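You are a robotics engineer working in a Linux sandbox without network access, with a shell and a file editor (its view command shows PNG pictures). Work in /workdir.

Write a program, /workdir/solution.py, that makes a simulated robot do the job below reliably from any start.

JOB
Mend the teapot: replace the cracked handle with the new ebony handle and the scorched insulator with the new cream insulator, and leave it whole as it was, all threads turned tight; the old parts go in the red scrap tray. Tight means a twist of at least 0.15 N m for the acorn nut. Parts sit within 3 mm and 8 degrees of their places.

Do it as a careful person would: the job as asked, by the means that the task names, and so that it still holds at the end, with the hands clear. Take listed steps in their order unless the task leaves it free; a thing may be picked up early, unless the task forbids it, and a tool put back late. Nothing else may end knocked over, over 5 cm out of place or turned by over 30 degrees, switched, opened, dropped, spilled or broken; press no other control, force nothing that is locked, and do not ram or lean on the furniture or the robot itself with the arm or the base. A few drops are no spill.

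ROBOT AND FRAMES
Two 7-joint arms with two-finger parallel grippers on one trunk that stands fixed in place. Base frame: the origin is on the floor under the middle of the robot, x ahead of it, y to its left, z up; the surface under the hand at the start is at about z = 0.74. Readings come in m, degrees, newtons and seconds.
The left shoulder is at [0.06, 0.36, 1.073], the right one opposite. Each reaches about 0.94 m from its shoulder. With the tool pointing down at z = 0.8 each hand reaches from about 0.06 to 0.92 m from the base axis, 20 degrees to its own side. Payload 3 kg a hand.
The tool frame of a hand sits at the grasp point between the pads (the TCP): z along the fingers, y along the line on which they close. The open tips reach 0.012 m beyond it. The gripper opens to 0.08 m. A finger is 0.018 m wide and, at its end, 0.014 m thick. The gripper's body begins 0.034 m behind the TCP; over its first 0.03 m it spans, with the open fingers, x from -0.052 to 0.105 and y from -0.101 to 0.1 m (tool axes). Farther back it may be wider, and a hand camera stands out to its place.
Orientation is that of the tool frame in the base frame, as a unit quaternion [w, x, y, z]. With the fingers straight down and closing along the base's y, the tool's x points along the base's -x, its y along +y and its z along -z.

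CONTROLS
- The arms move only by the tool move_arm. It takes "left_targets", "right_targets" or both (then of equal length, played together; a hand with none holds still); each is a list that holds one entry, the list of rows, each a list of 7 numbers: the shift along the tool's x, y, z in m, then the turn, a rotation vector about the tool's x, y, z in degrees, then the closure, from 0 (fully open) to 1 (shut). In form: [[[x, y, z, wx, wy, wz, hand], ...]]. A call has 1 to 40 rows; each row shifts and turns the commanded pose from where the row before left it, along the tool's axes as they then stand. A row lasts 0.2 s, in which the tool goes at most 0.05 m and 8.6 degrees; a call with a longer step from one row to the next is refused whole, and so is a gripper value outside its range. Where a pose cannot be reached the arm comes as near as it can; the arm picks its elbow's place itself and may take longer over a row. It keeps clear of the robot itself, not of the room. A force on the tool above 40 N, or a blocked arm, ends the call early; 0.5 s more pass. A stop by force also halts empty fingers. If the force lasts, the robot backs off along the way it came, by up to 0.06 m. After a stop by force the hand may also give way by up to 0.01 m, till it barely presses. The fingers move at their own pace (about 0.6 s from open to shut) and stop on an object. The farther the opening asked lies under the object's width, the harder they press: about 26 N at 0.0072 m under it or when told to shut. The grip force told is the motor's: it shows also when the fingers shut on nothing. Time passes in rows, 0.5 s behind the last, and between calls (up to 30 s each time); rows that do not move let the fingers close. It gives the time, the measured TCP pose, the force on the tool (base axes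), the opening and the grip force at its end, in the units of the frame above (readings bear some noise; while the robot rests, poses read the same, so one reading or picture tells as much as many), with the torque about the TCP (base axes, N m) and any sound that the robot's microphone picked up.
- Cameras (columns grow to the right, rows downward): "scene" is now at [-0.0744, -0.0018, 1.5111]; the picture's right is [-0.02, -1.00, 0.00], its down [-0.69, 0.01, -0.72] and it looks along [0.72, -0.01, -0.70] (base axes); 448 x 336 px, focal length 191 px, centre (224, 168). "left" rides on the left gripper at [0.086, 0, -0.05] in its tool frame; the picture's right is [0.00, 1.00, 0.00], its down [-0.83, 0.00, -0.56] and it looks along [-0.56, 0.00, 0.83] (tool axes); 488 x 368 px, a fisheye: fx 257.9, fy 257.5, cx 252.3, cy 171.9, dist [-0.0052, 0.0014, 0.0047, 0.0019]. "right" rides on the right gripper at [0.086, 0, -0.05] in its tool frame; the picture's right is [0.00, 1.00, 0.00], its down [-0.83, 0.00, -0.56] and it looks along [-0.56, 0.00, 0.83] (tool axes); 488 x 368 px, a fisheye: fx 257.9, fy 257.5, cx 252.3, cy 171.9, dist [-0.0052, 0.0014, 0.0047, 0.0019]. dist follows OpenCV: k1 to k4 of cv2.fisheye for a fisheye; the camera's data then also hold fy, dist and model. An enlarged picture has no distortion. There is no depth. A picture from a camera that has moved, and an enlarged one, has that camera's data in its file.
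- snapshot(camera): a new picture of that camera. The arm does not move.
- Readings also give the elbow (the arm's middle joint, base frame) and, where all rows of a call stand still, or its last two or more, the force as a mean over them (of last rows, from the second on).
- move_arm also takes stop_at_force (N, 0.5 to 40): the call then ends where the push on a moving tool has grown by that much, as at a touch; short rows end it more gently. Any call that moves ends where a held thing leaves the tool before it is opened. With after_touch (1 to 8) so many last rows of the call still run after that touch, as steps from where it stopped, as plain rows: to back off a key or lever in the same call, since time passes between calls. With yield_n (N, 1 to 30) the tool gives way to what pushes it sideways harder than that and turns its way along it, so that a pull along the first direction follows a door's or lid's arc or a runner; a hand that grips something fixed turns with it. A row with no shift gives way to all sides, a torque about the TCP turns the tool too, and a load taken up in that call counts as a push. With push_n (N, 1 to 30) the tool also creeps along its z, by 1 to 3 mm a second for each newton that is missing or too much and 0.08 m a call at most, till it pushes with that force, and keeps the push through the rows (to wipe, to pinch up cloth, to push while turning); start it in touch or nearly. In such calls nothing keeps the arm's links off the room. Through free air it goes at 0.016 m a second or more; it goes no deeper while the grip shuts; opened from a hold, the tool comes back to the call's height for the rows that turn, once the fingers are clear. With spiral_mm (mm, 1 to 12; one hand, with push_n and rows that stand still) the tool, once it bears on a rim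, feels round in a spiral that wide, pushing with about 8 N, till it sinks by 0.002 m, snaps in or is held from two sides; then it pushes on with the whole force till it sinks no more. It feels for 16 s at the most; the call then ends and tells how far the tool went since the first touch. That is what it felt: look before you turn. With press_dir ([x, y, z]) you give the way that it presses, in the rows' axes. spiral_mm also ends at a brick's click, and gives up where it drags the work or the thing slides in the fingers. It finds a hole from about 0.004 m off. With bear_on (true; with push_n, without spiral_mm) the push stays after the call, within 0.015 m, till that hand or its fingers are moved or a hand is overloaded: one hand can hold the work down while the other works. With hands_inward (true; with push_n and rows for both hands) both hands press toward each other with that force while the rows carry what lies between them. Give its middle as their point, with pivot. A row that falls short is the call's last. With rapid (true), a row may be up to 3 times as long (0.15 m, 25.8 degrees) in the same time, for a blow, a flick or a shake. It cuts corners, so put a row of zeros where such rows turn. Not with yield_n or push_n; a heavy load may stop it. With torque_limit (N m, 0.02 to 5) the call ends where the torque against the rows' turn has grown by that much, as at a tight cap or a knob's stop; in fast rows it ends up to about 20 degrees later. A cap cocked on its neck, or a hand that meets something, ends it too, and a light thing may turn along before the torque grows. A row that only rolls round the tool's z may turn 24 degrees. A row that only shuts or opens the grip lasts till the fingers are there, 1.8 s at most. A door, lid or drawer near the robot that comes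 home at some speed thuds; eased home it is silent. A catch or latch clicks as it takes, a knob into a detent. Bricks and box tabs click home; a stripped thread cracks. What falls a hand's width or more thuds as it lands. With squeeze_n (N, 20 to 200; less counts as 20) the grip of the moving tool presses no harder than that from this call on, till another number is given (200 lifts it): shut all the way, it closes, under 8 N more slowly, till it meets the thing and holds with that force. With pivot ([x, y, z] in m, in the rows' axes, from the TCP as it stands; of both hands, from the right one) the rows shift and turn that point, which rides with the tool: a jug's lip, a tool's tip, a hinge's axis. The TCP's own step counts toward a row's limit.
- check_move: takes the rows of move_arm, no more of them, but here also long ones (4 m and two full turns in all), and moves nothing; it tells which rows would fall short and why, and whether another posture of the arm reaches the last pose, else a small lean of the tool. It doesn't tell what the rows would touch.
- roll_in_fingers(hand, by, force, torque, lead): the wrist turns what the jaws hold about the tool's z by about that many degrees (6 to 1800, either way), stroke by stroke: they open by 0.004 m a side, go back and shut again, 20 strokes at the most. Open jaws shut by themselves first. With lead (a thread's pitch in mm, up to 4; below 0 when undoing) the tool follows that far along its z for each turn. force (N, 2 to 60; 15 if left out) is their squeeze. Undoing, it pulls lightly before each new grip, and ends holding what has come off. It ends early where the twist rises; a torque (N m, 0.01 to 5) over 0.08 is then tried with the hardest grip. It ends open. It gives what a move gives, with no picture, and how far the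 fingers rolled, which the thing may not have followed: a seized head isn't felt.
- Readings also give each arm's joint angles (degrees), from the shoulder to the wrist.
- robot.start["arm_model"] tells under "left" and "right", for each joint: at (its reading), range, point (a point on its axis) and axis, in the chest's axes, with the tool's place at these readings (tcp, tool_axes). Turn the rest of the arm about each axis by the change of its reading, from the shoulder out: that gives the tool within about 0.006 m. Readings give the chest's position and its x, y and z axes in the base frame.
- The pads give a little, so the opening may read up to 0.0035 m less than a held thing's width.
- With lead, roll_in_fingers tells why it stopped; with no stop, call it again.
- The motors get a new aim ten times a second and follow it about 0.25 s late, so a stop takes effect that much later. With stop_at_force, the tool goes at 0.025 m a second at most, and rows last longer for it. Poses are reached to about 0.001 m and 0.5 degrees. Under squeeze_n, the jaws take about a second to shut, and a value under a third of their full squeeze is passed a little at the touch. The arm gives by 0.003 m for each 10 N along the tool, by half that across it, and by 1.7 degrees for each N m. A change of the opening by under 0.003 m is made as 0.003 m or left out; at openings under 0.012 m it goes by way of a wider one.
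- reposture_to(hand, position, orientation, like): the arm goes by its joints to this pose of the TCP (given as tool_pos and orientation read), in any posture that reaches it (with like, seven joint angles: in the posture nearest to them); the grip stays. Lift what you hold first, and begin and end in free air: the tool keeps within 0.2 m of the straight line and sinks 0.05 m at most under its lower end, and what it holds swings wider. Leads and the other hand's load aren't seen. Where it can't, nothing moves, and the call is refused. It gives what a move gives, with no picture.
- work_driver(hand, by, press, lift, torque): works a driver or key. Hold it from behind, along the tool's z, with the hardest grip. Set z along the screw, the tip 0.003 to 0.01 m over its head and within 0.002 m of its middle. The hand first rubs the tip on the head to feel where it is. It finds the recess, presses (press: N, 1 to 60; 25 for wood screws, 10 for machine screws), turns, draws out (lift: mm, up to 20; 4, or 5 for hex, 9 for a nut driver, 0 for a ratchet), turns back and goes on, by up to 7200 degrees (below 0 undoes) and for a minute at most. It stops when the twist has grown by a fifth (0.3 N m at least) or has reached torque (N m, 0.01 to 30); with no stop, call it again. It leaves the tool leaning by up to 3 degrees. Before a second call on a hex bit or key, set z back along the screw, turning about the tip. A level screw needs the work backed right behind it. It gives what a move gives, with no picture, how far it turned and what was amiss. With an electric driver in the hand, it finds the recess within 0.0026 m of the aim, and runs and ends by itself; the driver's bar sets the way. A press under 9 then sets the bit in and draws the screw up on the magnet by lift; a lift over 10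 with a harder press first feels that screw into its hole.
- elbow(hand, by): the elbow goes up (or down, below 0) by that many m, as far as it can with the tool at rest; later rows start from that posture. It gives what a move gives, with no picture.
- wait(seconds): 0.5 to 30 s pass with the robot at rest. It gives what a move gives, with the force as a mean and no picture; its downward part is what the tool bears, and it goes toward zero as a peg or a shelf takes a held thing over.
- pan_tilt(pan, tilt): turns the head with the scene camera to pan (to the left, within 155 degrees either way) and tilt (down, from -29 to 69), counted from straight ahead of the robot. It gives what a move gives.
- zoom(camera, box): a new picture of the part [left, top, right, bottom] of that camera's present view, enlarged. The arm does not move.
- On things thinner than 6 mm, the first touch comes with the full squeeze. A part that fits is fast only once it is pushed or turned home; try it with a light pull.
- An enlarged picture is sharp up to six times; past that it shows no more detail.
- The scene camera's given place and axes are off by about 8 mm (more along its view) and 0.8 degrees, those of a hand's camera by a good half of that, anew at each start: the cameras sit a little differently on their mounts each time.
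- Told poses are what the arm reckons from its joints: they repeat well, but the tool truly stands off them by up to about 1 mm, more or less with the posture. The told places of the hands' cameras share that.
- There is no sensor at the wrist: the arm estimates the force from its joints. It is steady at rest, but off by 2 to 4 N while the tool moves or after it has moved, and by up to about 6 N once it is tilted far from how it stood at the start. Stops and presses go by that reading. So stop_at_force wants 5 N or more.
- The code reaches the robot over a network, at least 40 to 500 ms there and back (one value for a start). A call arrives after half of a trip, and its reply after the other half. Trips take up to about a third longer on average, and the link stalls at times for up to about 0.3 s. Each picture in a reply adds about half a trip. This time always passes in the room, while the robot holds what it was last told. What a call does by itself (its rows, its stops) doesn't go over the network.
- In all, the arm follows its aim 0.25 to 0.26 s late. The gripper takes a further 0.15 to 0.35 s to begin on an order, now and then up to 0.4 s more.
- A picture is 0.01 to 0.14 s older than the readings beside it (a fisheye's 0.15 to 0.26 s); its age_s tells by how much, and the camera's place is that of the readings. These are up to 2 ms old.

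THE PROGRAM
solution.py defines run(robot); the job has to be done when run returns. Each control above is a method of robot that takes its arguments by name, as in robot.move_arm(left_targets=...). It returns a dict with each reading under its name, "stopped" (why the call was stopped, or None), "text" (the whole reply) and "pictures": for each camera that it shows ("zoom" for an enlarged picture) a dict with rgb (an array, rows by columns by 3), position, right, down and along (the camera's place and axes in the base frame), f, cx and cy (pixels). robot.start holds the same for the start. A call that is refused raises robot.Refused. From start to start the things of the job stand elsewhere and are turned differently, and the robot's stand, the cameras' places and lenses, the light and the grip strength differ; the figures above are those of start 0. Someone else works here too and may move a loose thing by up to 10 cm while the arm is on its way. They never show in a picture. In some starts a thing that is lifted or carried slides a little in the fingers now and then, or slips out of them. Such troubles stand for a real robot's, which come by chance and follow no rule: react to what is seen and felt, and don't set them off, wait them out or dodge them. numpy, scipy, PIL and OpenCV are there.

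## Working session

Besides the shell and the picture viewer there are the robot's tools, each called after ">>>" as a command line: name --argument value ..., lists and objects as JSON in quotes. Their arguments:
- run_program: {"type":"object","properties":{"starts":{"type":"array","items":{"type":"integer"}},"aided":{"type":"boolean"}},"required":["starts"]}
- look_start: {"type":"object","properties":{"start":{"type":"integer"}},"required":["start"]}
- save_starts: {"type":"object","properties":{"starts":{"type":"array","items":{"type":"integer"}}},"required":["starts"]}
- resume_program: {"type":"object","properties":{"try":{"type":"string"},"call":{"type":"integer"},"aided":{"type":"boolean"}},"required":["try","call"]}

Start 0 reads:
t: 0.0
left_tool_pos: [0.4655, 0.3137, 1.0908]
left_orientation: [-0.001, 0.0, 1.0, 0.0]
left_ft_force: [0.0, 0.0, 0.0]
left_torque: [-0.01, 0.0, 0.01]
left_opening: 0.08
left_gripper_force: 0.2
left_joint angles: [3.0, -25.3, 3.2, 141.6, 1.5, 63.8, 5.2]
left_elbow: [-0.001, 0.359, 1.394]
right_tool_pos: [0.5761, -0.1638, 1.072]
right_orientation: [0.0, 0.0, 1.0, 0.0]
right_ft_force: [-0.1, 0.1, 0.5]
right_torque: [0.0, 0.0, 0.0]
right_opening: 0.08
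right_gripper_force: 0.1
right_joint angles: [16.7, 0.8, 4.2, 117.4, -0.1, 61.7, 20.9]
right_elbow: [0.141, -0.329, 1.3879]
chest position: [0.0002, 0.0, 1.0732]
chest axes: [[1.0, -0.0002, 0.0], [0.0002, 1.0, 0.0], [0.0, 0.0, 1.0]]
head pan, tilt: [-1.2, 44.0]
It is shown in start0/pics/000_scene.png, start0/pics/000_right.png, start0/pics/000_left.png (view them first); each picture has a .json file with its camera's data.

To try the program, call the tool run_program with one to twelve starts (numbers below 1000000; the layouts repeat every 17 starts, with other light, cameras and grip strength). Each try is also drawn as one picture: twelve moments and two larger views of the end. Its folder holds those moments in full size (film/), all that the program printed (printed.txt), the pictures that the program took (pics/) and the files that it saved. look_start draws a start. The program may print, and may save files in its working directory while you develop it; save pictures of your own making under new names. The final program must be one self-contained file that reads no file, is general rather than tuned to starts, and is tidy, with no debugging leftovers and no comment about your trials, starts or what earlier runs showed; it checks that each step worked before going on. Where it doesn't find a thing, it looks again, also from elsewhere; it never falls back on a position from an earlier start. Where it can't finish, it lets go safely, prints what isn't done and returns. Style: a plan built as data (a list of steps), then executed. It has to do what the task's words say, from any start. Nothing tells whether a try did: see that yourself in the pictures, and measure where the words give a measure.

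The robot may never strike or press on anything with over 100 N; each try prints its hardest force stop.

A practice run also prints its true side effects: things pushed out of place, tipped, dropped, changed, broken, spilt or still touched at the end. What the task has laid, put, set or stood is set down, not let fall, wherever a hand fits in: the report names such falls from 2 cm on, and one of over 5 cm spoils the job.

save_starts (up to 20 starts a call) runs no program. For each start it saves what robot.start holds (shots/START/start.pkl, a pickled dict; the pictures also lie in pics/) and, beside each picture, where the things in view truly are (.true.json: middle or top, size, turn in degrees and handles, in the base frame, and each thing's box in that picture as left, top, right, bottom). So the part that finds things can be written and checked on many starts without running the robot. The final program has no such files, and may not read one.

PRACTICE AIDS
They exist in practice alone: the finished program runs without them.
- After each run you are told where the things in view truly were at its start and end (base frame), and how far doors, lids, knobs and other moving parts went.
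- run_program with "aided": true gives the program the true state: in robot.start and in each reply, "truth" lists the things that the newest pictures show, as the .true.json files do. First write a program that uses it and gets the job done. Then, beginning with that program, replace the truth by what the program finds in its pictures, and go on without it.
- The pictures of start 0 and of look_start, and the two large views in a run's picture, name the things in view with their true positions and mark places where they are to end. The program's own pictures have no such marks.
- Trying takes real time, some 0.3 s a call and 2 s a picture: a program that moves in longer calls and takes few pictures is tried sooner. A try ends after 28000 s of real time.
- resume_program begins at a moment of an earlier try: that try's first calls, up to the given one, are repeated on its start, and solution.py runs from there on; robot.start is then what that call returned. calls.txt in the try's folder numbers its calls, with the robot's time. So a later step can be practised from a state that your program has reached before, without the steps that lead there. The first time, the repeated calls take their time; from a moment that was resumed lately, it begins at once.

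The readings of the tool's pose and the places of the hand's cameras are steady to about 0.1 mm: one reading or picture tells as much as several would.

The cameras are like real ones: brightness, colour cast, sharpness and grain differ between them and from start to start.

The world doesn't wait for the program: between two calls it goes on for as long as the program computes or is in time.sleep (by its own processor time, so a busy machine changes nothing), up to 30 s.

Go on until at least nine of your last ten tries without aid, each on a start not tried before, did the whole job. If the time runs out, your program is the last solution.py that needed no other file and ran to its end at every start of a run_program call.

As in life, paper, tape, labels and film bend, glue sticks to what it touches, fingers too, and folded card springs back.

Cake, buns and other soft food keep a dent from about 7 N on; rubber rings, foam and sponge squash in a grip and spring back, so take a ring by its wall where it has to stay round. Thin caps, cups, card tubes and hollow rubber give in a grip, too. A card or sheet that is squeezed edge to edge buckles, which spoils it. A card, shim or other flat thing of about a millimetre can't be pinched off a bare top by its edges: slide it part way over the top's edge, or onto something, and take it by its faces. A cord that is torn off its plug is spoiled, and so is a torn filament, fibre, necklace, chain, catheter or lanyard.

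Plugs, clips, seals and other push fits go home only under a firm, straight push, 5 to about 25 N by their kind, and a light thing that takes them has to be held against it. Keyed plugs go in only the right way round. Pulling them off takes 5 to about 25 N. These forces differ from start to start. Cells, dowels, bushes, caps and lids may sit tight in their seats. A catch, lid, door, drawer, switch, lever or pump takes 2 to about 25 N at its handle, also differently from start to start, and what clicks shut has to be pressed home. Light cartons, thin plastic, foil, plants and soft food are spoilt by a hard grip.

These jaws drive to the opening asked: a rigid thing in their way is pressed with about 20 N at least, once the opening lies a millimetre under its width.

```bash
cd /workdir && ls -laR . | head -50 && cat start0/pics/*.json && nproc && free -g && python3 -c "import cv2, scipy, numpy; print(cv2.__version__, scipy.__version__, numpy.__version__)"
```

```text
.:
total 16
drwxr-xr-x  4 agent agent 4096 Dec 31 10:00 .
drwxr-xr-x 22 root  root  4096 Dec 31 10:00 ..
drwxr-xr-x  2 agent agent 4096 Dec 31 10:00 pics
drwxr-xr-x  3 agent agent 4096 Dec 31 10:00 start0

./pics:
total 8
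drwxr-xr-x 2 agent agent 4096 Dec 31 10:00 .
drwxr-xr-x 4 agent agent 4096 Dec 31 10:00 ..

./start0:
total 12
drwxr-xr-x 3 agent agent 4096 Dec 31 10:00 .
drwxr-xr-x 4 agent agent 4096 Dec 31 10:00 ..
drwxr-xr-x 2 agent agent 4096 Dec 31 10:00 pics

./start0/pics:
total 784
drwxr-xr-x 2 agent agent   4096 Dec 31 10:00 .
drwxr-xr-x 3 agent agent   4096 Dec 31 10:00 ..
-rw-r--r-- 1 agent agent    272 Jan  1  1970 000_left.json
-rw-r--r-- 1 agent agent 301568 Jan  1  1970 000_left.png
-rw-r--r-- 1 agent agent    273 Jan  1  1970 000_right.json
-rw-r--r-- 1 agent agent 233957 Jan  1  1970 000_right.png
-rw-r--r-- 1 agent agent    200 Jan  1  1970 000_scene.json
-rw-r--r-- 1 agent agent 239981 Jan  1  1970 000_scene.png
{"position": [0.3793, 0.3135, 1.1408], "right": [0.002, 1.0, -0.0007], "down": [0.8279, -0.0013, 0.5608], "along": [0.5608, -0.0017, -0.8279], "f": 257.9, "cx": 252.3, "cy": 171.9, "fy": 257.5, "dist": [-0.0052, 0.0014, 0.0047, 0.0019], "model": "fisheye", "age_s": 0.183}{"position": [0.4892, -0.1641, 1.1213], "right": [0.0011, 1.0, -0.0011], "down": [0.8269, -0.0003, 0.5623], "along": [0.5623, -0.0016, -0.8269], "f": 257.9, "cx": 252.3, "cy": 171.9, "fy": 257.5, "dist": [-0.0052, 0.0014, 0.0047, 0.0019], "model": "fisheye", "age_s": 0.17}{"position": [-0.0744, -0.0018, 1.5111], "right": [-0.0208, -0.9998, 0.0], "down": [-0.695, 0.0144, -0.7188], "along": [0.7187, -0.0149, -0.6952], "f": 190.9, "cx": 224.0, "cy": 168.0, "age_s": 0.024}2
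               total        used        free      shared  buff/cache   available
Mem:               3           0           3           0           0           3
Swap:              0           0           0
4.12.0 1.16.1 2.3.5
```

View /workdir/start0/pics/000_scene.png

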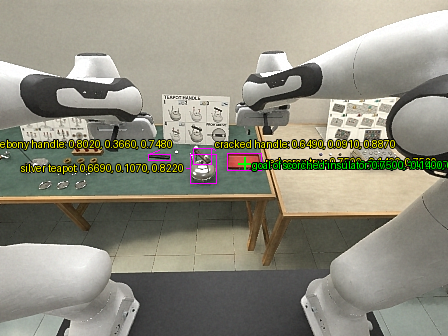

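View /workdir/start0/pics/000_right.png

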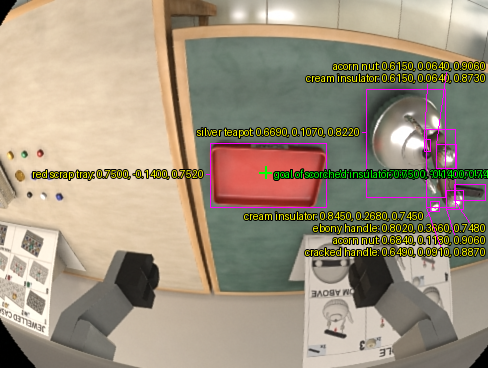

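View /workdir/start0/pics/000_left.png

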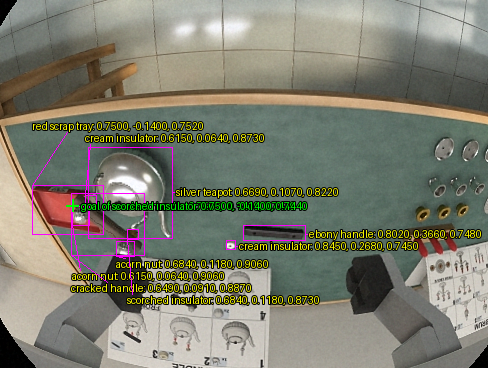

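>>> save_starts --starts '[0,1,2,3,4,5,6,7,8,9,10,11,12,13,14,15,16]'

```text
shots/0: start.pkl, pics/000_scene.true.json, pics/000_right.true.json, pics/000_left.true.json
shots/1: start.pkl, pics/000_scene.true.json, pics/000_right.true.json, pics/000_left.true.json
shots/2: start.pkl, pics/000_scene.true.json, pics/000_right.true.json, pics/000_left.true.json
shots/3: start.pkl, pics/000_scene.true.json, pics/000_right.true.json, pics/000_left.true.json
shots/4: start.pkl, pics/000_scene.true.json, pics/000_right.true.json, pics/000_left.true.json
shots/5: start.pkl, pics/000_scene.true.json, pics/000_right.true.json, pics/000_left.true.json
shots/6: start.pkl, pics/000_scene.true.json, pics/000_right.true.json, pics/000_left.true.json
shots/7: start.pkl, pics/000_scene.true.json, pics/000_right.true.json, pics/000_left.true.json
shots/8: start.pkl, pics/000_scene.true.json, pics/000_right.true.json, pics/000_left.true.json
shots/9: start.pkl, pics/000_scene.true.json, pics/000_right.true.json, pics/000_left.true.json
shots/10: start.pkl, pics/000_scene.true.json, pics/000_right.true.json, pics/000_left.true.json
shots/11: start.pkl, pics/000_scene.true.json, pics/000_right.true.json, pics/000_left.true.json
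shots/12: start.pkl, pics/000_scene.true.json, pics/000_right.true.json, pics/000_left.true.json
shots/13: start.pkl, pics/000_scene.true.json, pics/000_right.true.json, pics/000_left.true.json
shots/14: start.pkl, pics/000_scene.true.json, pics/000_right.true.json, pics/000_left.true.json
shots/15: start.pkl, pics/000_scene.true.json, pics/000_right.true.json, pics/000_left.true.json
shots/16: start.pkl, pics/000_scene.true.json, pics/000_right.true.json, pics/000_left.true.json
```

>>> look_start --start 1

```text
t: 0.0
left_tool_pos: [0.5807, 0.1414, 1.1245]
left_orientation: [0.0, 0.0, 1.0, 0.0]
left_ft_force: [0.0, 0.0, 0.0]
left_torque: [0.0, 0.0, 0.0]
left_opening: 0.08
left_gripper_force: 0.1
left_joint angles: [18.2, 1.0, 4.6, 109.3, -0.1, 69.7, 22.8]
left_elbow: [0.1411, 0.326, 1.3871]
right_tool_pos: [0.5658, -0.326, 1.102]
right_orientation: [0.0, 0.0, 1.0, 0.0]
right_ft_force: [0.0, 0.0, -0.2]
right_torque: [-0.01, 0.0, 0.0]
right_opening: 0.08
right_gripper_force: 0.0
right_joint angles: [0.1, -8.2, 3.6, 123.4, 0.6, 64.8, 3.4]
right_elbow: [0.096, -0.355, 1.398]
chest position: [-0.0001, 0.0001, 1.0731]
chest axes: [[1.0, 0.0, 0.0], [0.0, 1.0, 0.0], [0.0, 0.0, 1.0]]
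head pan, tilt: [-1.3, 43.5]
pictures: runs/002_start1/pics/000_scene.png, runs/002_start1/pics/000_right.png, runs/002_start1/pics/000_left.png
```

```bash
cd /workdir && ls shots/0 shots/0/pics && for f in shots/0/pics/*.true.json; do echo $f; python3 -m json.tool --compact $f; done; python3 -c "
import pickle
d=pickle.load(open('shots/0/start.pkl','rb'))
for k,v in d.items():
    if k=='pictures':
        for c,p in v.items(): print(c,{a:(b if a!='rgb' else b.shape) for a,b in p.items()})
    else: print(repr(k),v)
"
```

```text
shots/0:
pics
start.pkl

shots/0/pics:
000_left.json
000_left.png
000_left.true.json
000_right.json
000_right.png
000_right.true.json
000_scene.json
000_scene.png
000_scene.true.json
shots/0/pics/000_left.true.json
{"time_s":0.0,"things":[{"name":"silver teapot","centre":[0.669,0.107,0.822],"size":[0.187,0.136,0.164],"yaw":-142.0,"tilt":0,"foot_top_z":[0.74,0.904],"box":[88,147,172,238]},{"name":"cream insulator","centre":[0.845,0.268,0.745],"size":[0.022,0.02,0.011],"yaw":77.0,"tilt":0,"foot_top_z":[0.74,0.751],"box":[226,240,235,249]},{"name":"cream insulator","centre":[0.615,0.064,0.873],"size":[0.022,0.02,0.011],"yaw":-142.0,"tilt":0,"foot_top_z":[0.868,0.879],"box":[85,195,96,205]},{"name":"ebony handle","centre":[0.802,0.366,0.748],"size":[0.132,0.022,0.016],"yaw":82.0,"tilt":0,"foot_top_z":[0.74,0.756],"box":[243,225,305,240]},{"name":"acorn nut","centre":[0.684,0.118,0.906],"size":[0.025,0.024,0.022],"yaw":-142.0,"tilt":0,"foot_top_z":[0.895,0.917],"box":[116,241,134,256]},{"name":"acorn nut","centre":[0.615,0.064,0.906],"size":[0.025,0.024,0.022],"yaw":-142.0,"tilt":0,"foot_top_z":[0.895,0.917],"box":[72,206,89,225]},{"name":"cracked handle","centre":[0.649,0.091,0.887],"size":[0.132,0.022,0.016],"yaw":-142.0,"tilt":0,"foot_top_z":[0.879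,0.895],"box":[71,193,144,255]},{"name":"scorched insulator","centre":[0.684,0.118,0.873],"size":[0.022,0.02,0.011],"yaw":-142.0,"tilt":0,"foot_top_z":[0.868,0.879],"box":[127,229,138,239]},{"name":"pot scrap","top":[0.75,-0.14,0.744],"size":[0.184,0.114],"yaw":-93.0},{"name":"red scrap tray","centre":[0.75,-0.14,0.752],"size":[0.19,0.12,0.024],"yaw":-93.0,"tilt":0,"foot_top_z":[0.74,0.764],"box":[32,185,103,234]}]}
shots/0/pics/000_right.true.json
{"time_s":0.0,"things":[{"name":"silver teapot","centre":[0.669,0.107,0.822],"size":[0.187,0.136,0.164],"yaw":-142.0,"tilt":0,"foot_top_z":[0.74,0.904],"box":[366,89,445,197]},{"name":"cream insulator","centre":[0.845,0.268,0.745],"size":[0.022,0.02,0.011],"yaw":77.0,"tilt":0,"foot_top_z":[0.74,0.751],"box":[430,201,439,211]},{"name":"cream insulator","centre":[0.615,0.064,0.873],"size":[0.022,0.02,0.011],"yaw":-142.0,"tilt":0,"foot_top_z":[0.868,0.879],"box":[424,139,430,151]},{"name":"ebony handle","centre":[0.802,0.366,0.748],"size":[0.132,0.022,0.016],"yaw":82.0,"tilt":0,"foot_top_z":[0.74,0.756],"box":[454,184,485,200]},{"name":"acorn nut","centre":[0.684,0.118,0.906],"size":[0.025,0.024,0.022],"yaw":-142.0,"tilt":0,"foot_top_z":[0.895,0.917],"box":[446,190,463,209]},{"name":"acorn nut","centre":[0.615,0.064,0.906],"size":[0.025,0.024,0.022],"yaw":-142.0,"tilt":0,"foot_top_z":[0.895,0.917],"box":[436,144,456,168]},{"name":"cracked handle","centre":[0.649,0.091,0.887],"size":[0.132,0.022,0.016],"yaw":-142.0,"tilt":0,"foot_top_z":[0.879,0.895],"box":[426,129,455,207]},{"name":"scorched insulator","centre":[0.684,0.118,0.873],"size":[0.022,0.02,0.011],"yaw":-142.0,"tilt":0,"foot_top_z":[0.868,0.879]},{"name":"pot scrap","top":[0.75,-0.14,0.744],"size":[0.184,0.114],"yaw":-93.0},{"name":"red scrap tray","centre":[0.75,-0.14,0.752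],"size":[0.19,0.12,0.024],"yaw":-93.0,"tilt":0,"foot_top_z":[0.74,0.764],"box":[210,143,326,207]}]}
shots/0/pics/000_scene.true.json
{"time_s":0.0,"things":[{"name":"silver teapot","centre":[0.669,0.107,0.822],"size":[0.187,0.136,0.164],"yaw":-142.0,"tilt":0,"foot_top_z":[0.74,0.904],"box":[190,154,216,183]},{"name":"cream insulator","centre":[0.845,0.268,0.745],"size":[0.022,0.02,0.011],"yaw":77.0,"tilt":0,"foot_top_z":[0.74,0.751]},{"name":"cream insulator","centre":[0.615,0.064,0.873],"size":[0.022,0.02,0.011],"yaw":-142.0,"tilt":0,"foot_top_z":[0.868,0.879]},{"name":"ebony handle","centre":[0.802,0.366,0.748],"size":[0.132,0.022,0.016],"yaw":82.0,"tilt":0,"foot_top_z":[0.74,0.756],"box":[148,154,170,160]},{"name":"acorn nut","centre":[0.684,0.118,0.906],"size":[0.025,0.024,0.022],"yaw":-142.0,"tilt":0,"foot_top_z":[0.895,0.917]},{"name":"acorn nut","centre":[0.615,0.064,0.906],"size":[0.025,0.024,0.022],"yaw":-142.0,"tilt":0,"foot_top_z":[0.895,0.917]},{"name":"cracked handle","centre":[0.649,0.091,0.887],"size":[0.132,0.022,0.016],"yaw":-142.0,"tilt":0,"foot_top_z":[0.879,0.895],"box":[193,148,211,164]},{"name":"scorched insulator","centre":[0.684,0.118,0.873],"size":[0.022,0.02,0.011],"yaw":-142.0,"tilt":0,"foot_top_z":[0.868,0.879]},{"name":"pot scrap","top":[0.75,-0.14,0.744],"size":[0.184,0.114],"yaw":-93.0},{"name":"red scrap tray","centre":[0.75,-0.14,0.752],"size":[0.19,0.12,0.024],"yaw":-93.0,"tilt":0,"foot_top_z":[0.74,0.764],"box":[227,153,261,170]}]}
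'stopped' None
'text' t: 0.0
left_tool_pos: [0.4655, 0.3137, 1.0908]
left_orientation: [-0.001, 0.0, 1.0, 0.0]
left_ft_force: [0.0, 0.0, 0.0]
left_torque: [-0.01, 0.0, 0.01]
left_opening: 0.08
left_gripper_force: 0.2
left_joint angles: [3.0, -25.3, 3.2, 141.6, 1.5, 63.8, 5.2]
left_elbow: [-0.001, 0.359, 1.394]
right_tool_pos: [0.5761, -0.1638, 1.072]
right_orientation: [0.0, 0.0, 1.0, 0.0]
right_ft_force: [-0.1, 0.1, 0.5]
right_torque: [0.0, 0.0, 0.0]
right_opening: 0.08
right_gripper_force: 0.1
right_joint angles: [16.7, 0.8, 4.2, 117.4, -0.1, 61.7, 20.9]
right_elbow: [0.141, -0.329, 1.3879]
chest position: [0.0002, 0.0, 1.0732]
chest axes: [[1.0, -0.0002, 0.0], [0.0002, 1.0, 0.0], [0.0, 0.0, 1.0]]
head pan, tilt: [-1.2, 44.0]
't' 0.0
'left_tool_pos' [0.4655, 0.3137, 1.0908]
'left_orientation' [-0.001, 0.0, 1.0, 0.0]
'left_ft_force' [0.0, 0.0, 0.0]
'left_torque' [-0.01, 0.0, 0.01]
'left_opening' 0.08
'left_gripper_force' 0.2
'left_joint angles' [3.0, -25.3, 3.2, 141.6, 1.5, 63.8, 5.2]
'left_elbow' [-0.001, 0.359, 1.394]
'right_tool_pos' [0.5761, -0.1638, 1.072]
'right_orientation' [0.0, 0.0, 1.0, 0.0]
'right_ft_force' [-0.1, 0.1, 0.5]
'right_torque' [0.0, 0.0, 0.0]
'right_opening' 0.08
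'right_gripper_force' 0.1
'right_joint angles' [16.7, 0.8, 4.2, 117.4, -0.1, 61.7, 20.9]
'right_elbow' [0.141, -0.329, 1.3879]
'chest position' [0.0002, 0.0, 1.0732]
'chest axes' [[1.0, -0.0002, 0.0], [0.0002, 1.0, 0.0], [0.0, 0.0, 1.0]]
'head pan, tilt' [-1.2, 44.0]
scene {'position': array([-0.0744, -0.0018,  1.5111]), 'right': array([-0.0208, -0.9998,  0.    ]), 'down': array([-0.695 ,  0.0144, -0.7188]), 'along': array([ 0.7187, -0.0149, -0.6952]), 'f': 190.9, 'cx': 224.0, 'cy': 168.0, 'age_s': 0.024, 'rgb': (336, 448, 3)}
right {'position': array([ 0.4892, -0.1641,  1.1213]), 'right': array([ 0.0011,  1.    , -0.0011]), 'down': array([ 8.269e-01, -3.000e-04,  5.623e-01]), 'along': array([ 0.5623, -0.0016, -0.8269]), 'f': 257.9, 'cx': 252.3, 'cy': 171.9, 'fy': 257.5, 'dist': array([-0.0052,  0.0014,  0.0047,  0.0019]), 'model': 'fisheye', 'age_s': 0.17, 'rgb': (368, 488, 3)}
left {'position': array([0.3793, 0.3135, 1.1408]), 'right': array([ 2.e-03,  1.e+00, -7.e-04]), 'down': array([ 0.8279, -0.0013,  0.5608]), 'along': array([ 0.5608, -0.0017, -0.8279]), 'f': 257.9, 'cx': 252.3, 'cy': 171.9, 'fy': 257.5, 'dist': array([-0.0052,  0.0014,  0.0047,  0.0019]), 'model': 'fisheye', 'age_s': 0.183, 'rgb': (368, 488, 3)}
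'arm_model' {'left': {'at': [3.03, -25.33, 3.19, 141.55, 1.52, 63.82, 5.22], 'range': [[-164.0, 164.0], [-99.0, 99.0], [-164.0, 164.0], [6.0, 174.0], [-164.0, 164.0], [-33.0, 179.0], [-209.0, 119.0]], 'point': [[0.06, 0.36, 0.0], [0.06, 0.36, 0.0], [-0.075, 0.3671, 0.2856], [-0.0009, 0.3586, 0.3209], [0.3782, 0.3217, 0.225], [0.3782, 0.3217, 0.225], [0.4657, 0.3136, 0.1179]], 'axis': [[0.0, 0.0, -1.0], [0.0529, 0.9986, 0.0], [0.4273, -0.0226, -0.9038], [0.103, 0.9944, 0.0238], [-0.8932, 0.0819, 0.4422], [0.0913, 0.9958, 0.0], [0.0011, -0.0001, 1.0]], 'slides': [False, False, False, False, False, False, False], 'tcp': [0.4656, 0.3136, 0.0179], 'tool_axes': [[-1.0, 0.0004, 0.0011], [0.0004, 1.0, 0.0001], [-0.0011, 0.0001, -1.0]]}, 'right': {'at': [16.65, 0.8, 4.18, 117.43, -0.1, 61.75, 20.86], 'range': [[-164.0, 164.0], [-99.0, 99.0], [-164.0, 164.0], [6.0, 174.0], [-164.0, 164.0], [-33.0, 179.0], [-209.0, 119.0]], 'point': [[0.06, -0.36, 0.0], [0.06, -0.36, 0.0], [0.0642, -0.3587, 0.316], [0.1413, -0.3294, 0.3148], [0.494, -0.1951, 0.2059], [0.494, -0.1951, 0.2059], [0.5763, -0.1638, 0.0989]], 'axis': [[0.0, 0.0, 1.0], [-0.2866, 0.9581, 0.0], [0.0134, 0.004, 0.9999], [-0.3556, 0.9346, 0.001], [0.8233, 0.3138, -0.4729], [-0.3564, 0.9343, -0.0005], [0.0006, -0.0003, -1.0]], 'slides': [False, False, False, False, False, False, False], 'tcp': [0.5763, -0.1638, -0.0011], 'tool_axes': [[-1.0, -0.0003, -0.0006], [-0.0003, 1.0, -0.0003], [0.0006, -0.0003, -1.0]]}}
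```

View /workdir/runs/002_start1/pics/000_scene.png

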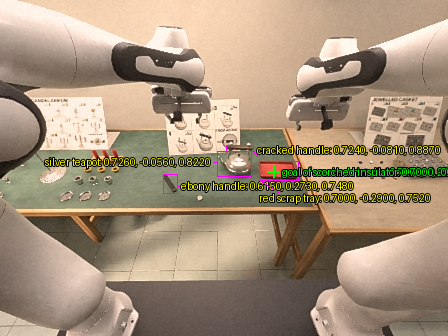

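View /workdir/runs/002_start1/pics/000_left.png

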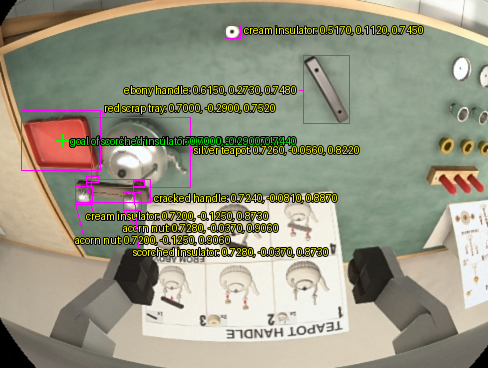

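```bash
cd /workdir && cat > tab.py <<'E'
import json,glob,pickle,sys
for s in range(17):
    th={}
    for f in glob.glob(f'shots/{s}/pics/*.true.json'):
        for t in json.load(open(f))['things']:
            th[(t['name'],tuple(t.get('centre',t.get('top'))))]=t
    d=pickle.load(open(f'shots/{s}/start.pkl','rb'))
    print('==',s,d['left_tool_pos'],d['right_tool_pos'],d['head pan, tilt'],d['chest position'])
    for k in sorted(th):
        t=th[k]
        if t['name']=='pot scrap': continue
        print('   %-20s'%k[0],k[1],t['size'],t['yaw'],t.get('tilt'),t.get('foot_top_z'))
E
python3 tab.py
python3 -c "
import pickle,numpy as np,cv2
ims=[pickle.load(open(f'shots/{s}/start.pkl','rb'))['pictures']['scene']['rgb'] for s in range(17)]
ims=[i[60:260] for i in ims]+[0*ims[0][60:260]]
M=np.vstack([np.hstack(ims[i*3:i*3+3]) for i in range(6)])
cv2.imwrite('pics/all_scene.png',M[:,:,::-1])
"
```

```text
== 0 [0.4655, 0.3137, 1.0908] [0.5761, -0.1638, 1.072] [-1.2, 44.0] [0.0002, 0.0, 1.0732]
   acorn nut            (0.615, 0.064, 0.906) [0.025, 0.024, 0.022] -142.0 0 [0.895, 0.917]
   acorn nut            (0.684, 0.118, 0.906) [0.025, 0.024, 0.022] -142.0 0 [0.895, 0.917]
   cracked handle       (0.649, 0.091, 0.887) [0.132, 0.022, 0.016] -142.0 0 [0.879, 0.895]
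   cream insulator      (0.615, 0.064, 0.873) [0.022, 0.02, 0.011] -142.0 0 [0.868, 0.879]
   cream insulator      (0.845, 0.268, 0.745) [0.022, 0.02, 0.011] 77.0 0 [0.74, 0.751]
   ebony handle         (0.802, 0.366, 0.748) [0.132, 0.022, 0.016] 82.0 0 [0.74, 0.756]
   red scrap tray       (0.75, -0.14, 0.752) [0.19, 0.12, 0.024] -93.0 0 [0.74, 0.764]
   scorched insulator   (0.684, 0.118, 0.873) [0.022, 0.02, 0.011] -142.0 0 [0.868, 0.879]
   silver teapot        (0.669, 0.107, 0.822) [0.187, 0.136, 0.164] -142.0 0 [0.74, 0.904]
== 1 [0.5807, 0.1414, 1.1245] [0.5658, -0.326, 1.102] [-1.3, 43.5] [-0.0001, 0.0001, 1.0731]
   acorn nut            (0.72, -0.125, 0.906) [0.025, 0.024, 0.022] -95.0 0 [0.895, 0.917]
   acorn nut            (0.728, -0.037, 0.906) [0.025, 0.024, 0.022] -95.0 0 [0.895, 0.917]
   cracked handle       (0.724, -0.081, 0.887) [0.132, 0.022, 0.016] -95.0 0 [0.879, 0.895]
   cream insulator      (0.517, 0.112, 0.745) [0.022, 0.02, 0.011] 123.0 0 [0.74, 0.751]
   cream insulator      (0.72, -0.125, 0.873) [0.022, 0.02, 0.011] -95.0 0 [0.868, 0.879]
   ebony handle         (0.615, 0.273, 0.748) [0.132, 0.022, 0.016] 34.0 0 [0.74, 0.756]
   red scrap tray       (0.7, -0.29, 0.752) [0.19, 0.12, 0.024] -93.0 0 [0.74, 0.764]
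   scorched insulator   (0.728, -0.037, 0.873) [0.022, 0.02, 0.011] -95.0 0 [0.868, 0.879]
   silver teapot        (0.726, -0.056, 0.822) [0.187, 0.136, 0.164] -95.0 0 [0.74, 0.904]
== 2 [0.5241, 0.2996, 1.1489] [0.6582, -0.2011, 1.0954] [4.4, 41.5] [0.0, -0.0, 1.0731]
   acorn nut            (0.696, 0.026, 0.906) [0.025, 0.024, 0.022] -101.0 0 [0.895, 0.917]
   acorn nut            (0.714, 0.112, 0.906) [0.025, 0.024, 0.022] -101.0 0 [0.895, 0.917]
   cracked handle       (0.705, 0.069, 0.887) [0.132, 0.022, 0.016] -101.0 0 [0.879, 0.895]
   cream insulator      (0.696, 0.026, 0.873) [0.022, 0.02, 0.011] -101.0 0 [0.868, 0.879]
   cream insulator      (0.79, -0.059, 0.745) [0.022, 0.02, 0.011] -45.0 0 [0.74, 0.751]
   ebony handle         (0.726, 0.339, 0.748) [0.132, 0.022, 0.016] 100.0 0 [0.74, 0.756]
   red scrap tray       (0.75, -0.24, 0.752) [0.19, 0.12, 0.024] -93.0 0 [0.74, 0.764]
   scorched insulator   (0.714, 0.112, 0.873) [0.022, 0.02, 0.011] -101.0 0 [0.868, 0.879]
   silver teapot        (0.71, 0.094, 0.822) [0.187, 0.136, 0.164] -101.0 0 [0.74, 0.904]
== 3 [0.4656, 0.4404, 1.1186] [0.4082, -0.0432, 1.0974] [4.2, 48.9] [0.0, 0.0002, 1.0729]
   acorn nut            (0.504, 0.18, 0.906) [0.025, 0.024, 0.022] -115.0 0 [0.895, 0.917]
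   acorn nut            (0.541, 0.26, 0.906) [0.025, 0.024, 0.022] -115.0 0 [0.895, 0.917]
   cracked handle       (0.522, 0.22, 0.887) [0.132, 0.022, 0.016] -115.0 0 [0.879, 0.895]
   cream insulator      (0.504, 0.18, 0.873) [0.022, 0.02, 0.011] -115.0 0 [0.868, 0.879]
   cream insulator      (0.678, 0.219, 0.745) [0.022, 0.02, 0.011] -81.0 0 [0.74, 0.751]
   ebony handle         (0.56, 0.417, 0.748) [0.132, 0.022, 0.016] 163.0 0 [0.74, 0.756]
   red scrap tray       (0.65, -0.14, 0.752) [0.19, 0.12, 0.024] -93.0 0 [0.74, 0.764]
   scorched insulator   (0.541, 0.26, 0.873) [0.022, 0.02, 0.011] -115.0 0 [0.868, 0.879]
   silver teapot        (0.533, 0.243, 0.822) [0.187, 0.136, 0.164] -115.0 0 [0.74, 0.904]
== 4 [0.5833, 0.1924, 1.1143] [0.4981, -0.3039, 1.1353] [5.1, 42.1] [0.0001, -0.0001, 1.073]
   acorn nut            (0.676, -0.037, 0.906) [0.025, 0.024, 0.022] -143.0 0 [0.895, 0.917]
   acorn nut            (0.746, 0.016, 0.906) [0.025, 0.024, 0.022] -143.0 0 [0.895, 0.917]
   cracked handle       (0.711, -0.011, 0.887) [0.132, 0.022, 0.016] -143.0 0 [0.879, 0.895]
   cream insulator      (0.676, -0.037, 0.873) [0.022, 0.02, 0.011] -143.0 0 [0.868, 0.879]
   cream insulator      (0.883, 0.093, 0.745) [0.022, 0.02, 0.011] 171.0 0 [0.74, 0.751]
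   ebony handle         (0.727, 0.354, 0.748) [0.132, 0.022, 0.016] 108.0 0 [0.74, 0.756]
   scorched insulator   (0.746, 0.016, 0.873) [0.022, 0.02, 0.011] -143.0 0 [0.868, 0.879]
   silver teapot        (0.731, 0.005, 0.822) [0.187, 0.136, 0.164] -143.0 0 [0.74, 0.904]
== 5 [0.5078, 0.3214, 1.0904] [0.6135, -0.257, 1.1113] [9.6, 45.1] [0.0002, -0.0001, 1.073]
   acorn nut            (0.691, 0.05, 0.906) [0.025, 0.024, 0.022] -113.0 0 [0.895, 0.917]
   acorn nut            (0.725, 0.131, 0.906) [0.025, 0.024, 0.022] -113.0 0 [0.895, 0.917]
   cracked handle       (0.708, 0.09, 0.887) [0.132, 0.022, 0.016] -113.0 0 [0.879, 0.895]
   cream insulator      (0.56, 0.162, 0.745) [0.022, 0.02, 0.011] 17.0 0 [0.74, 0.751]
   cream insulator      (0.691, 0.05, 0.873) [0.022, 0.02, 0.011] -113.0 0 [0.868, 0.879]
   ebony handle         (0.494, 0.363, 0.748) [0.132, 0.022, 0.016] -150.0 0 [0.74, 0.756]
   red scrap tray       (0.65, -0.14, 0.752) [0.19, 0.12, 0.024] -93.0 0 [0.74, 0.764]
   scorched insulator   (0.725, 0.131, 0.873) [0.022, 0.02, 0.011] -113.0 0 [0.868, 0.879]
   silver teapot        (0.718, 0.114, 0.822) [0.187, 0.136, 0.164] -113.0 0 [0.74, 0.904]
== 6 [0.6461, 0.2058, 1.0891] [0.4314, -0.2976, 1.1343] [-10.1, 47.7] [-0.0001, 0.0, 1.073]
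   acorn nut            (0.631, -0.033, 0.906) [0.025, 0.024, 0.022] -31.0 0 [0.895, 0.917]
   acorn nut            (0.706, -0.079, 0.906) [0.025, 0.024, 0.022] -31.0 0 [0.895, 0.917]
   cracked handle       (0.668, -0.056, 0.887) [0.132, 0.022, 0.016] -31.0 0 [0.879, 0.895]
   cream insulator      (0.52, 0.225, 0.745) [0.022, 0.02, 0.011] -100.0 0 [0.74, 0.751]
   cream insulator      (0.706, -0.079, 0.873) [0.022, 0.02, 0.011] -31.0 0 [0.868, 0.879]
   ebony handle         (0.664, 0.186, 0.748) [0.132, 0.022, 0.016] 1.0 0 [0.74, 0.756]
   red scrap tray       (0.65, -0.29, 0.752) [0.19, 0.12, 0.024] -93.0 0 [0.74, 0.764]
   scorched insulator   (0.631, -0.033, 0.873) [0.022, 0.02, 0.011] -31.0 0 [0.868, 0.879]
   silver teapot        (0.647, -0.043, 0.822) [0.187, 0.136, 0.164] -31.0 0 [0.74, 0.904]
== 7 [0.5137, 0.259, 1.132] [0.5425, -0.0917, 1.149] [9.3, 44.4] [0.0001, -0.0, 1.0728]
   acorn nut            (0.61, 0.077, 0.906) [0.025, 0.024, 0.022] -99.0 0 [0.895, 0.917]
   acorn nut            (0.624, 0.163, 0.906) [0.025, 0.024, 0.022] -99.0 0 [0.895, 0.917]
   cracked handle       (0.617, 0.12, 0.887) [0.132, 0.022, 0.016] -99.0 0 [0.879, 0.895]
   cream insulator      (0.565, 0.326, 0.745) [0.022, 0.02, 0.011] 73.0 0 [0.74, 0.751]
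   cream insulator      (0.61, 0.077, 0.873) [0.022, 0.02, 0.011] -99.0 0 [0.868, 0.879]
   ebony handle         (0.453, 0.275, 0.748) [0.132, 0.022, 0.016] 10.0 0 [0.74, 0.756]
   red scrap tray       (0.6, -0.14, 0.752) [0.19, 0.12, 0.024] -93.0 0 [0.74, 0.764]
   silver teapot        (0.621, 0.145, 0.822) [0.187, 0.136, 0.164] -99.0 0 [0.74, 0.904]
== 8 [0.5641, 0.3895, 1.0894] [0.4845, -0.0288, 1.1414] [15.8, 42.4] [0.0001, 0.0001, 1.0729]
   acorn nut            (0.623, 0.184, 0.906) [0.025, 0.024, 0.022] -114.0 0 [0.895, 0.917]
   acorn nut            (0.659, 0.264, 0.906) [0.025, 0.024, 0.022] -114.0 0 [0.895, 0.917]
   cracked handle       (0.641, 0.224, 0.887) [0.132, 0.022, 0.016] -114.0 0 [0.879, 0.895]
   cream insulator      (0.623, 0.184, 0.873) [0.022, 0.02, 0.011] -114.0 0 [0.868, 0.879]
   cream insulator      (0.746, 0.417, 0.745) [0.022, 0.02, 0.011] -7.0 0 [0.74, 0.751]
   ebony handle         (0.615, 0.523, 0.748) [0.132, 0.022, 0.016] -116.0 0 [0.74, 0.756]
   scorched insulator   (0.659, 0.264, 0.873) [0.022, 0.02, 0.011] -114.0 0 [0.868, 0.879]
   silver teapot        (0.651, 0.247, 0.822) [0.187, 0.136, 0.164] -114.0 0 [0.74, 0.904]
== 9 [0.4718, 0.2623, 1.1385] [0.605, -0.2745, 1.1027] [10.7, 45.0] [0.0001, 0.0, 1.0732]
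   acorn nut            (0.58, 0.099, 0.906) [0.025, 0.024, 0.022] -50.0 0 [0.895, 0.917]
   acorn nut            (0.637, 0.032, 0.906) [0.025, 0.024, 0.022] -50.0 0 [0.895, 0.917]
   cracked handle       (0.608, 0.065, 0.887) [0.132, 0.022, 0.016] -50.0 0 [0.879, 0.895]
   cream insulator      (0.442, 0.134, 0.745) [0.022, 0.02, 0.011] -105.0 0 [0.74, 0.751]
   cream insulator      (0.637, 0.032, 0.873) [0.022, 0.02, 0.011] -50.0 0 [0.868, 0.879]
   ebony handle         (0.581, 0.299, 0.748) [0.132, 0.022, 0.016] 8.0 0 [0.74, 0.756]
   red scrap tray       (0.65, -0.19, 0.752) [0.19, 0.12, 0.024] -93.0 0 [0.74, 0.764]
   scorched insulator   (0.58, 0.099, 0.873) [0.022, 0.02, 0.011] -50.0 0 [0.868, 0.879]
   silver teapot        (0.592, 0.084, 0.822) [0.187, 0.136, 0.164] -50.0 0 [0.74, 0.904]
== 10 [0.4685, 0.3433, 1.1557] [0.6427, -0.214, 1.1591] [4.6, 48.4] [0.0001, 0.0, 1.0733]
   acorn nut            (0.575, 0.167, 0.906) [0.025, 0.024, 0.022] -80.0 0 [0.895, 0.917]
   acorn nut            (0.591, 0.081, 0.906) [0.025, 0.024, 0.022] -80.0 0 [0.895, 0.917]
   cracked handle       (0.583, 0.124, 0.887) [0.132, 0.022, 0.016] -80.0 0 [0.879, 0.895]
   cream insulator      (0.419, 0.256, 0.745) [0.022, 0.02, 0.011] 172.0 0 [0.74, 0.751]
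   ebony handle         (0.687, 0.388, 0.748) [0.132, 0.022, 0.016] 91.0 0 [0.74, 0.756]
   red scrap tray       (0.6, -0.09, 0.752) [0.19, 0.12, 0.024] -93.0 0 [0.74, 0.764]
   silver teapot        (0.578, 0.149, 0.822) [0.187, 0.136, 0.164] -80.0 0 [0.74, 0.904]
== 11 [0.5327, 0.221, 1.1014] [0.5229, -0.2369, 1.1494] [4.5, 44.8] [0.0001, -0.0001, 1.073]
   acorn nut            (0.566, -0.003, 0.906) [0.025, 0.024, 0.022] -140.0 0 [0.895, 0.917]
   acorn nut            (0.634, 0.053, 0.906) [0.025, 0.024, 0.022] -140.0 0 [0.895, 0.917]
   cracked handle       (0.6, 0.025, 0.887) [0.132, 0.022, 0.016] -140.0 0 [0.879, 0.895]
   cream insulator      (0.566, -0.003, 0.873) [0.022, 0.02, 0.011] -140.0 0 [0.868, 0.879]
   cream insulator      (0.702, 0.304, 0.745) [0.022, 0.02, 0.011] -20.0 0 [0.74, 0.751]
   ebony handle         (0.771, 0.219, 0.748) [0.132, 0.022, 0.016] 87.0 0 [0.74, 0.756]
   red scrap tray       (0.7, -0.24, 0.752) [0.19, 0.12, 0.024] -93.0 0 [0.74, 0.764]
   scorched insulator   (0.634, 0.053, 0.873) [0.022, 0.02, 0.011] -140.0 0 [0.868, 0.879]
   silver teapot        (0.619, 0.041, 0.822) [0.187, 0.136, 0.164] -140.0 0 [0.74, 0.904]
== 12 [0.4562, 0.2867, 1.0934] [0.6535, -0.247, 1.1237] [4.9, 48.0] [0.0001, -0.0001, 1.073]
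   acorn nut            (0.612, 0.149, 0.906) [0.025, 0.024, 0.022] -81.0 0 [0.895, 0.917]
   acorn nut            (0.627, 0.062, 0.906) [0.025, 0.024, 0.022] -81.0 0 [0.895, 0.917]
   cracked handle       (0.619, 0.106, 0.887) [0.132, 0.022, 0.016] -81.0 0 [0.879, 0.895]
   cream insulator      (0.438, 0.393, 0.745) [0.022, 0.02, 0.011] -10.0 0 [0.74, 0.751]
   cream insulator      (0.627, 0.062, 0.873) [0.022, 0.02, 0.011] -81.0 0 [0.868, 0.879]
   ebony handle         (0.594, 0.47, 0.748) [0.132, 0.022, 0.016] -93.0 0 [0.74, 0.756]
   red scrap tray       (0.6, -0.14, 0.752) [0.19, 0.12, 0.024] -93.0 0 [0.74, 0.764]
   scorched insulator   (0.612, 0.149, 0.873) [0.022, 0.02, 0.011] -81.0 0 [0.868, 0.879]
   silver teapot        (0.615, 0.131, 0.822) [0.187, 0.136, 0.164] -81.0 0 [0.74, 0.904]
== 13 [0.5241, 0.2543, 1.131] [0.5408, -0.2282, 1.1594] [-2.3, 50.6] [-0.0, -0.0001, 1.0731]
   acorn nut            (0.486, 0.082, 0.906) [0.025, 0.024, 0.022] -54.0 0 [0.895, 0.917]
   acorn nut            (0.538, 0.011, 0.906) [0.025, 0.024, 0.022] -54.0 0 [0.895, 0.917]
   cracked handle       (0.512, 0.046, 0.887) [0.132, 0.022, 0.016] -54.0 0 [0.879, 0.895]
   cream insulator      (0.538, 0.011, 0.873) [0.022, 0.02, 0.011] -54.0 0 [0.868, 0.879]
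   cream insulator      (0.645, 0.093, 0.745) [0.022, 0.02, 0.011] 41.0 0 [0.74, 0.751]
   ebony handle         (0.449, 0.303, 0.748) [0.132, 0.022, 0.016] 7.0 0 [0.74, 0.756]
   red scrap tray       (0.6, -0.24, 0.752) [0.19, 0.12, 0.024] -93.0 0 [0.74, 0.764]
   scorched insulator   (0.486, 0.082, 0.873) [0.022, 0.02, 0.011] -54.0 0 [0.868, 0.879]
   silver teapot        (0.497, 0.067, 0.822) [0.187, 0.136, 0.164] -54.0 0 [0.74, 0.904]
== 14 [0.4433, 0.2923, 1.1247] [0.5823, -0.1891, 1.1311] [9.0, 44.4] [0.0, 0.0, 1.0731]
   acorn nut            (0.625, 0.195, 0.906) [0.025, 0.024, 0.022] -87.0 0 [0.895, 0.917]
   acorn nut            (0.629, 0.107, 0.906) [0.025, 0.024, 0.022] -87.0 0 [0.895, 0.917]
   cracked handle       (0.627, 0.151, 0.887) [0.132, 0.022, 0.016] -87.0 0 [0.879, 0.895]
   cream insulator      (0.463, 0.368, 0.745) [0.022, 0.02, 0.011] 50.0 0 [0.74, 0.751]
   cream insulator      (0.629, 0.107, 0.873) [0.022, 0.02, 0.011] -87.0 0 [0.868, 0.879]
   ebony handle         (0.64, 0.308, 0.748) [0.132, 0.022, 0.016] 177.0 0 [0.74, 0.756]
   red scrap tray       (0.6, -0.14, 0.752) [0.19, 0.12, 0.024] -93.0 0 [0.74, 0.764]
   silver teapot        (0.626, 0.176, 0.822) [0.187, 0.136, 0.164] -87.0 0 [0.74, 0.904]
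== 15 [0.5242, 0.356, 1.1649] [0.509, -0.1851, 1.1389] [2.6, 41.9] [0.0, 0.0, 1.0731]
   acorn nut            (0.67, 0.092, 0.906) [0.025, 0.024, 0.022] -121.0 0 [0.895, 0.917]
   acorn nut            (0.715, 0.167, 0.906) [0.025, 0.024, 0.022] -121.0 0 [0.895, 0.917]
   cracked handle       (0.692, 0.13, 0.887) [0.132, 0.022, 0.016] -121.0 0 [0.879, 0.895]
   cream insulator      (0.67, 0.092, 0.873) [0.022, 0.02, 0.011] -121.0 0 [0.868, 0.879]
   cream insulator      (0.81, -0.028, 0.745) [0.022, 0.02, 0.011] -143.0 0 [0.74, 0.751]
   ebony handle         (0.854, 0.374, 0.748) [0.132, 0.022, 0.016] 177.0 0 [0.74, 0.756]
   scorched insulator   (0.715, 0.167, 0.873) [0.022, 0.02, 0.011] -121.0 0 [0.868, 0.879]
   silver teapot        (0.705, 0.151, 0.822) [0.187, 0.136, 0.164] -121.0 0 [0.74, 0.904]
== 16 [0.5197, 0.3362, 1.1189] [0.5558, -0.1366, 1.0714] [9.6, 43.4] [0.0, 0.0, 1.073]
   acorn nut            (0.666, 0.26, 0.906) [0.025, 0.024, 0.022] -45.0 0 [0.895, 0.917]
   acorn nut            (0.729, 0.198, 0.906) [0.025, 0.024, 0.022] -45.0 0 [0.895, 0.917]
   cracked handle       (0.697, 0.229, 0.887) [0.132, 0.022, 0.016] -45.0 0 [0.879, 0.895]
   cream insulator      (0.585, 0.017, 0.745) [0.022, 0.02, 0.011] -91.0 0 [0.74, 0.751]
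   cream insulator      (0.729, 0.198, 0.873) [0.022, 0.02, 0.011] -45.0 0 [0.868, 0.879]
   ebony handle         (0.915, 0.439, 0.748) [0.132, 0.022, 0.016] 33.0 0 [0.74, 0.756]
   red scrap tray       (0.7, -0.14, 0.752) [0.19, 0.12, 0.024] -93.0 0 [0.74, 0.764]
   scorched insulator   (0.666, 0.26, 0.873) [0.022, 0.02, 0.011] -45.0 0 [0.868, 0.879]
   silver teapot        (0.679, 0.247, 0.822) [0.187, 0.136, 0.164] -45.0 0 [0.74, 0.904]
```

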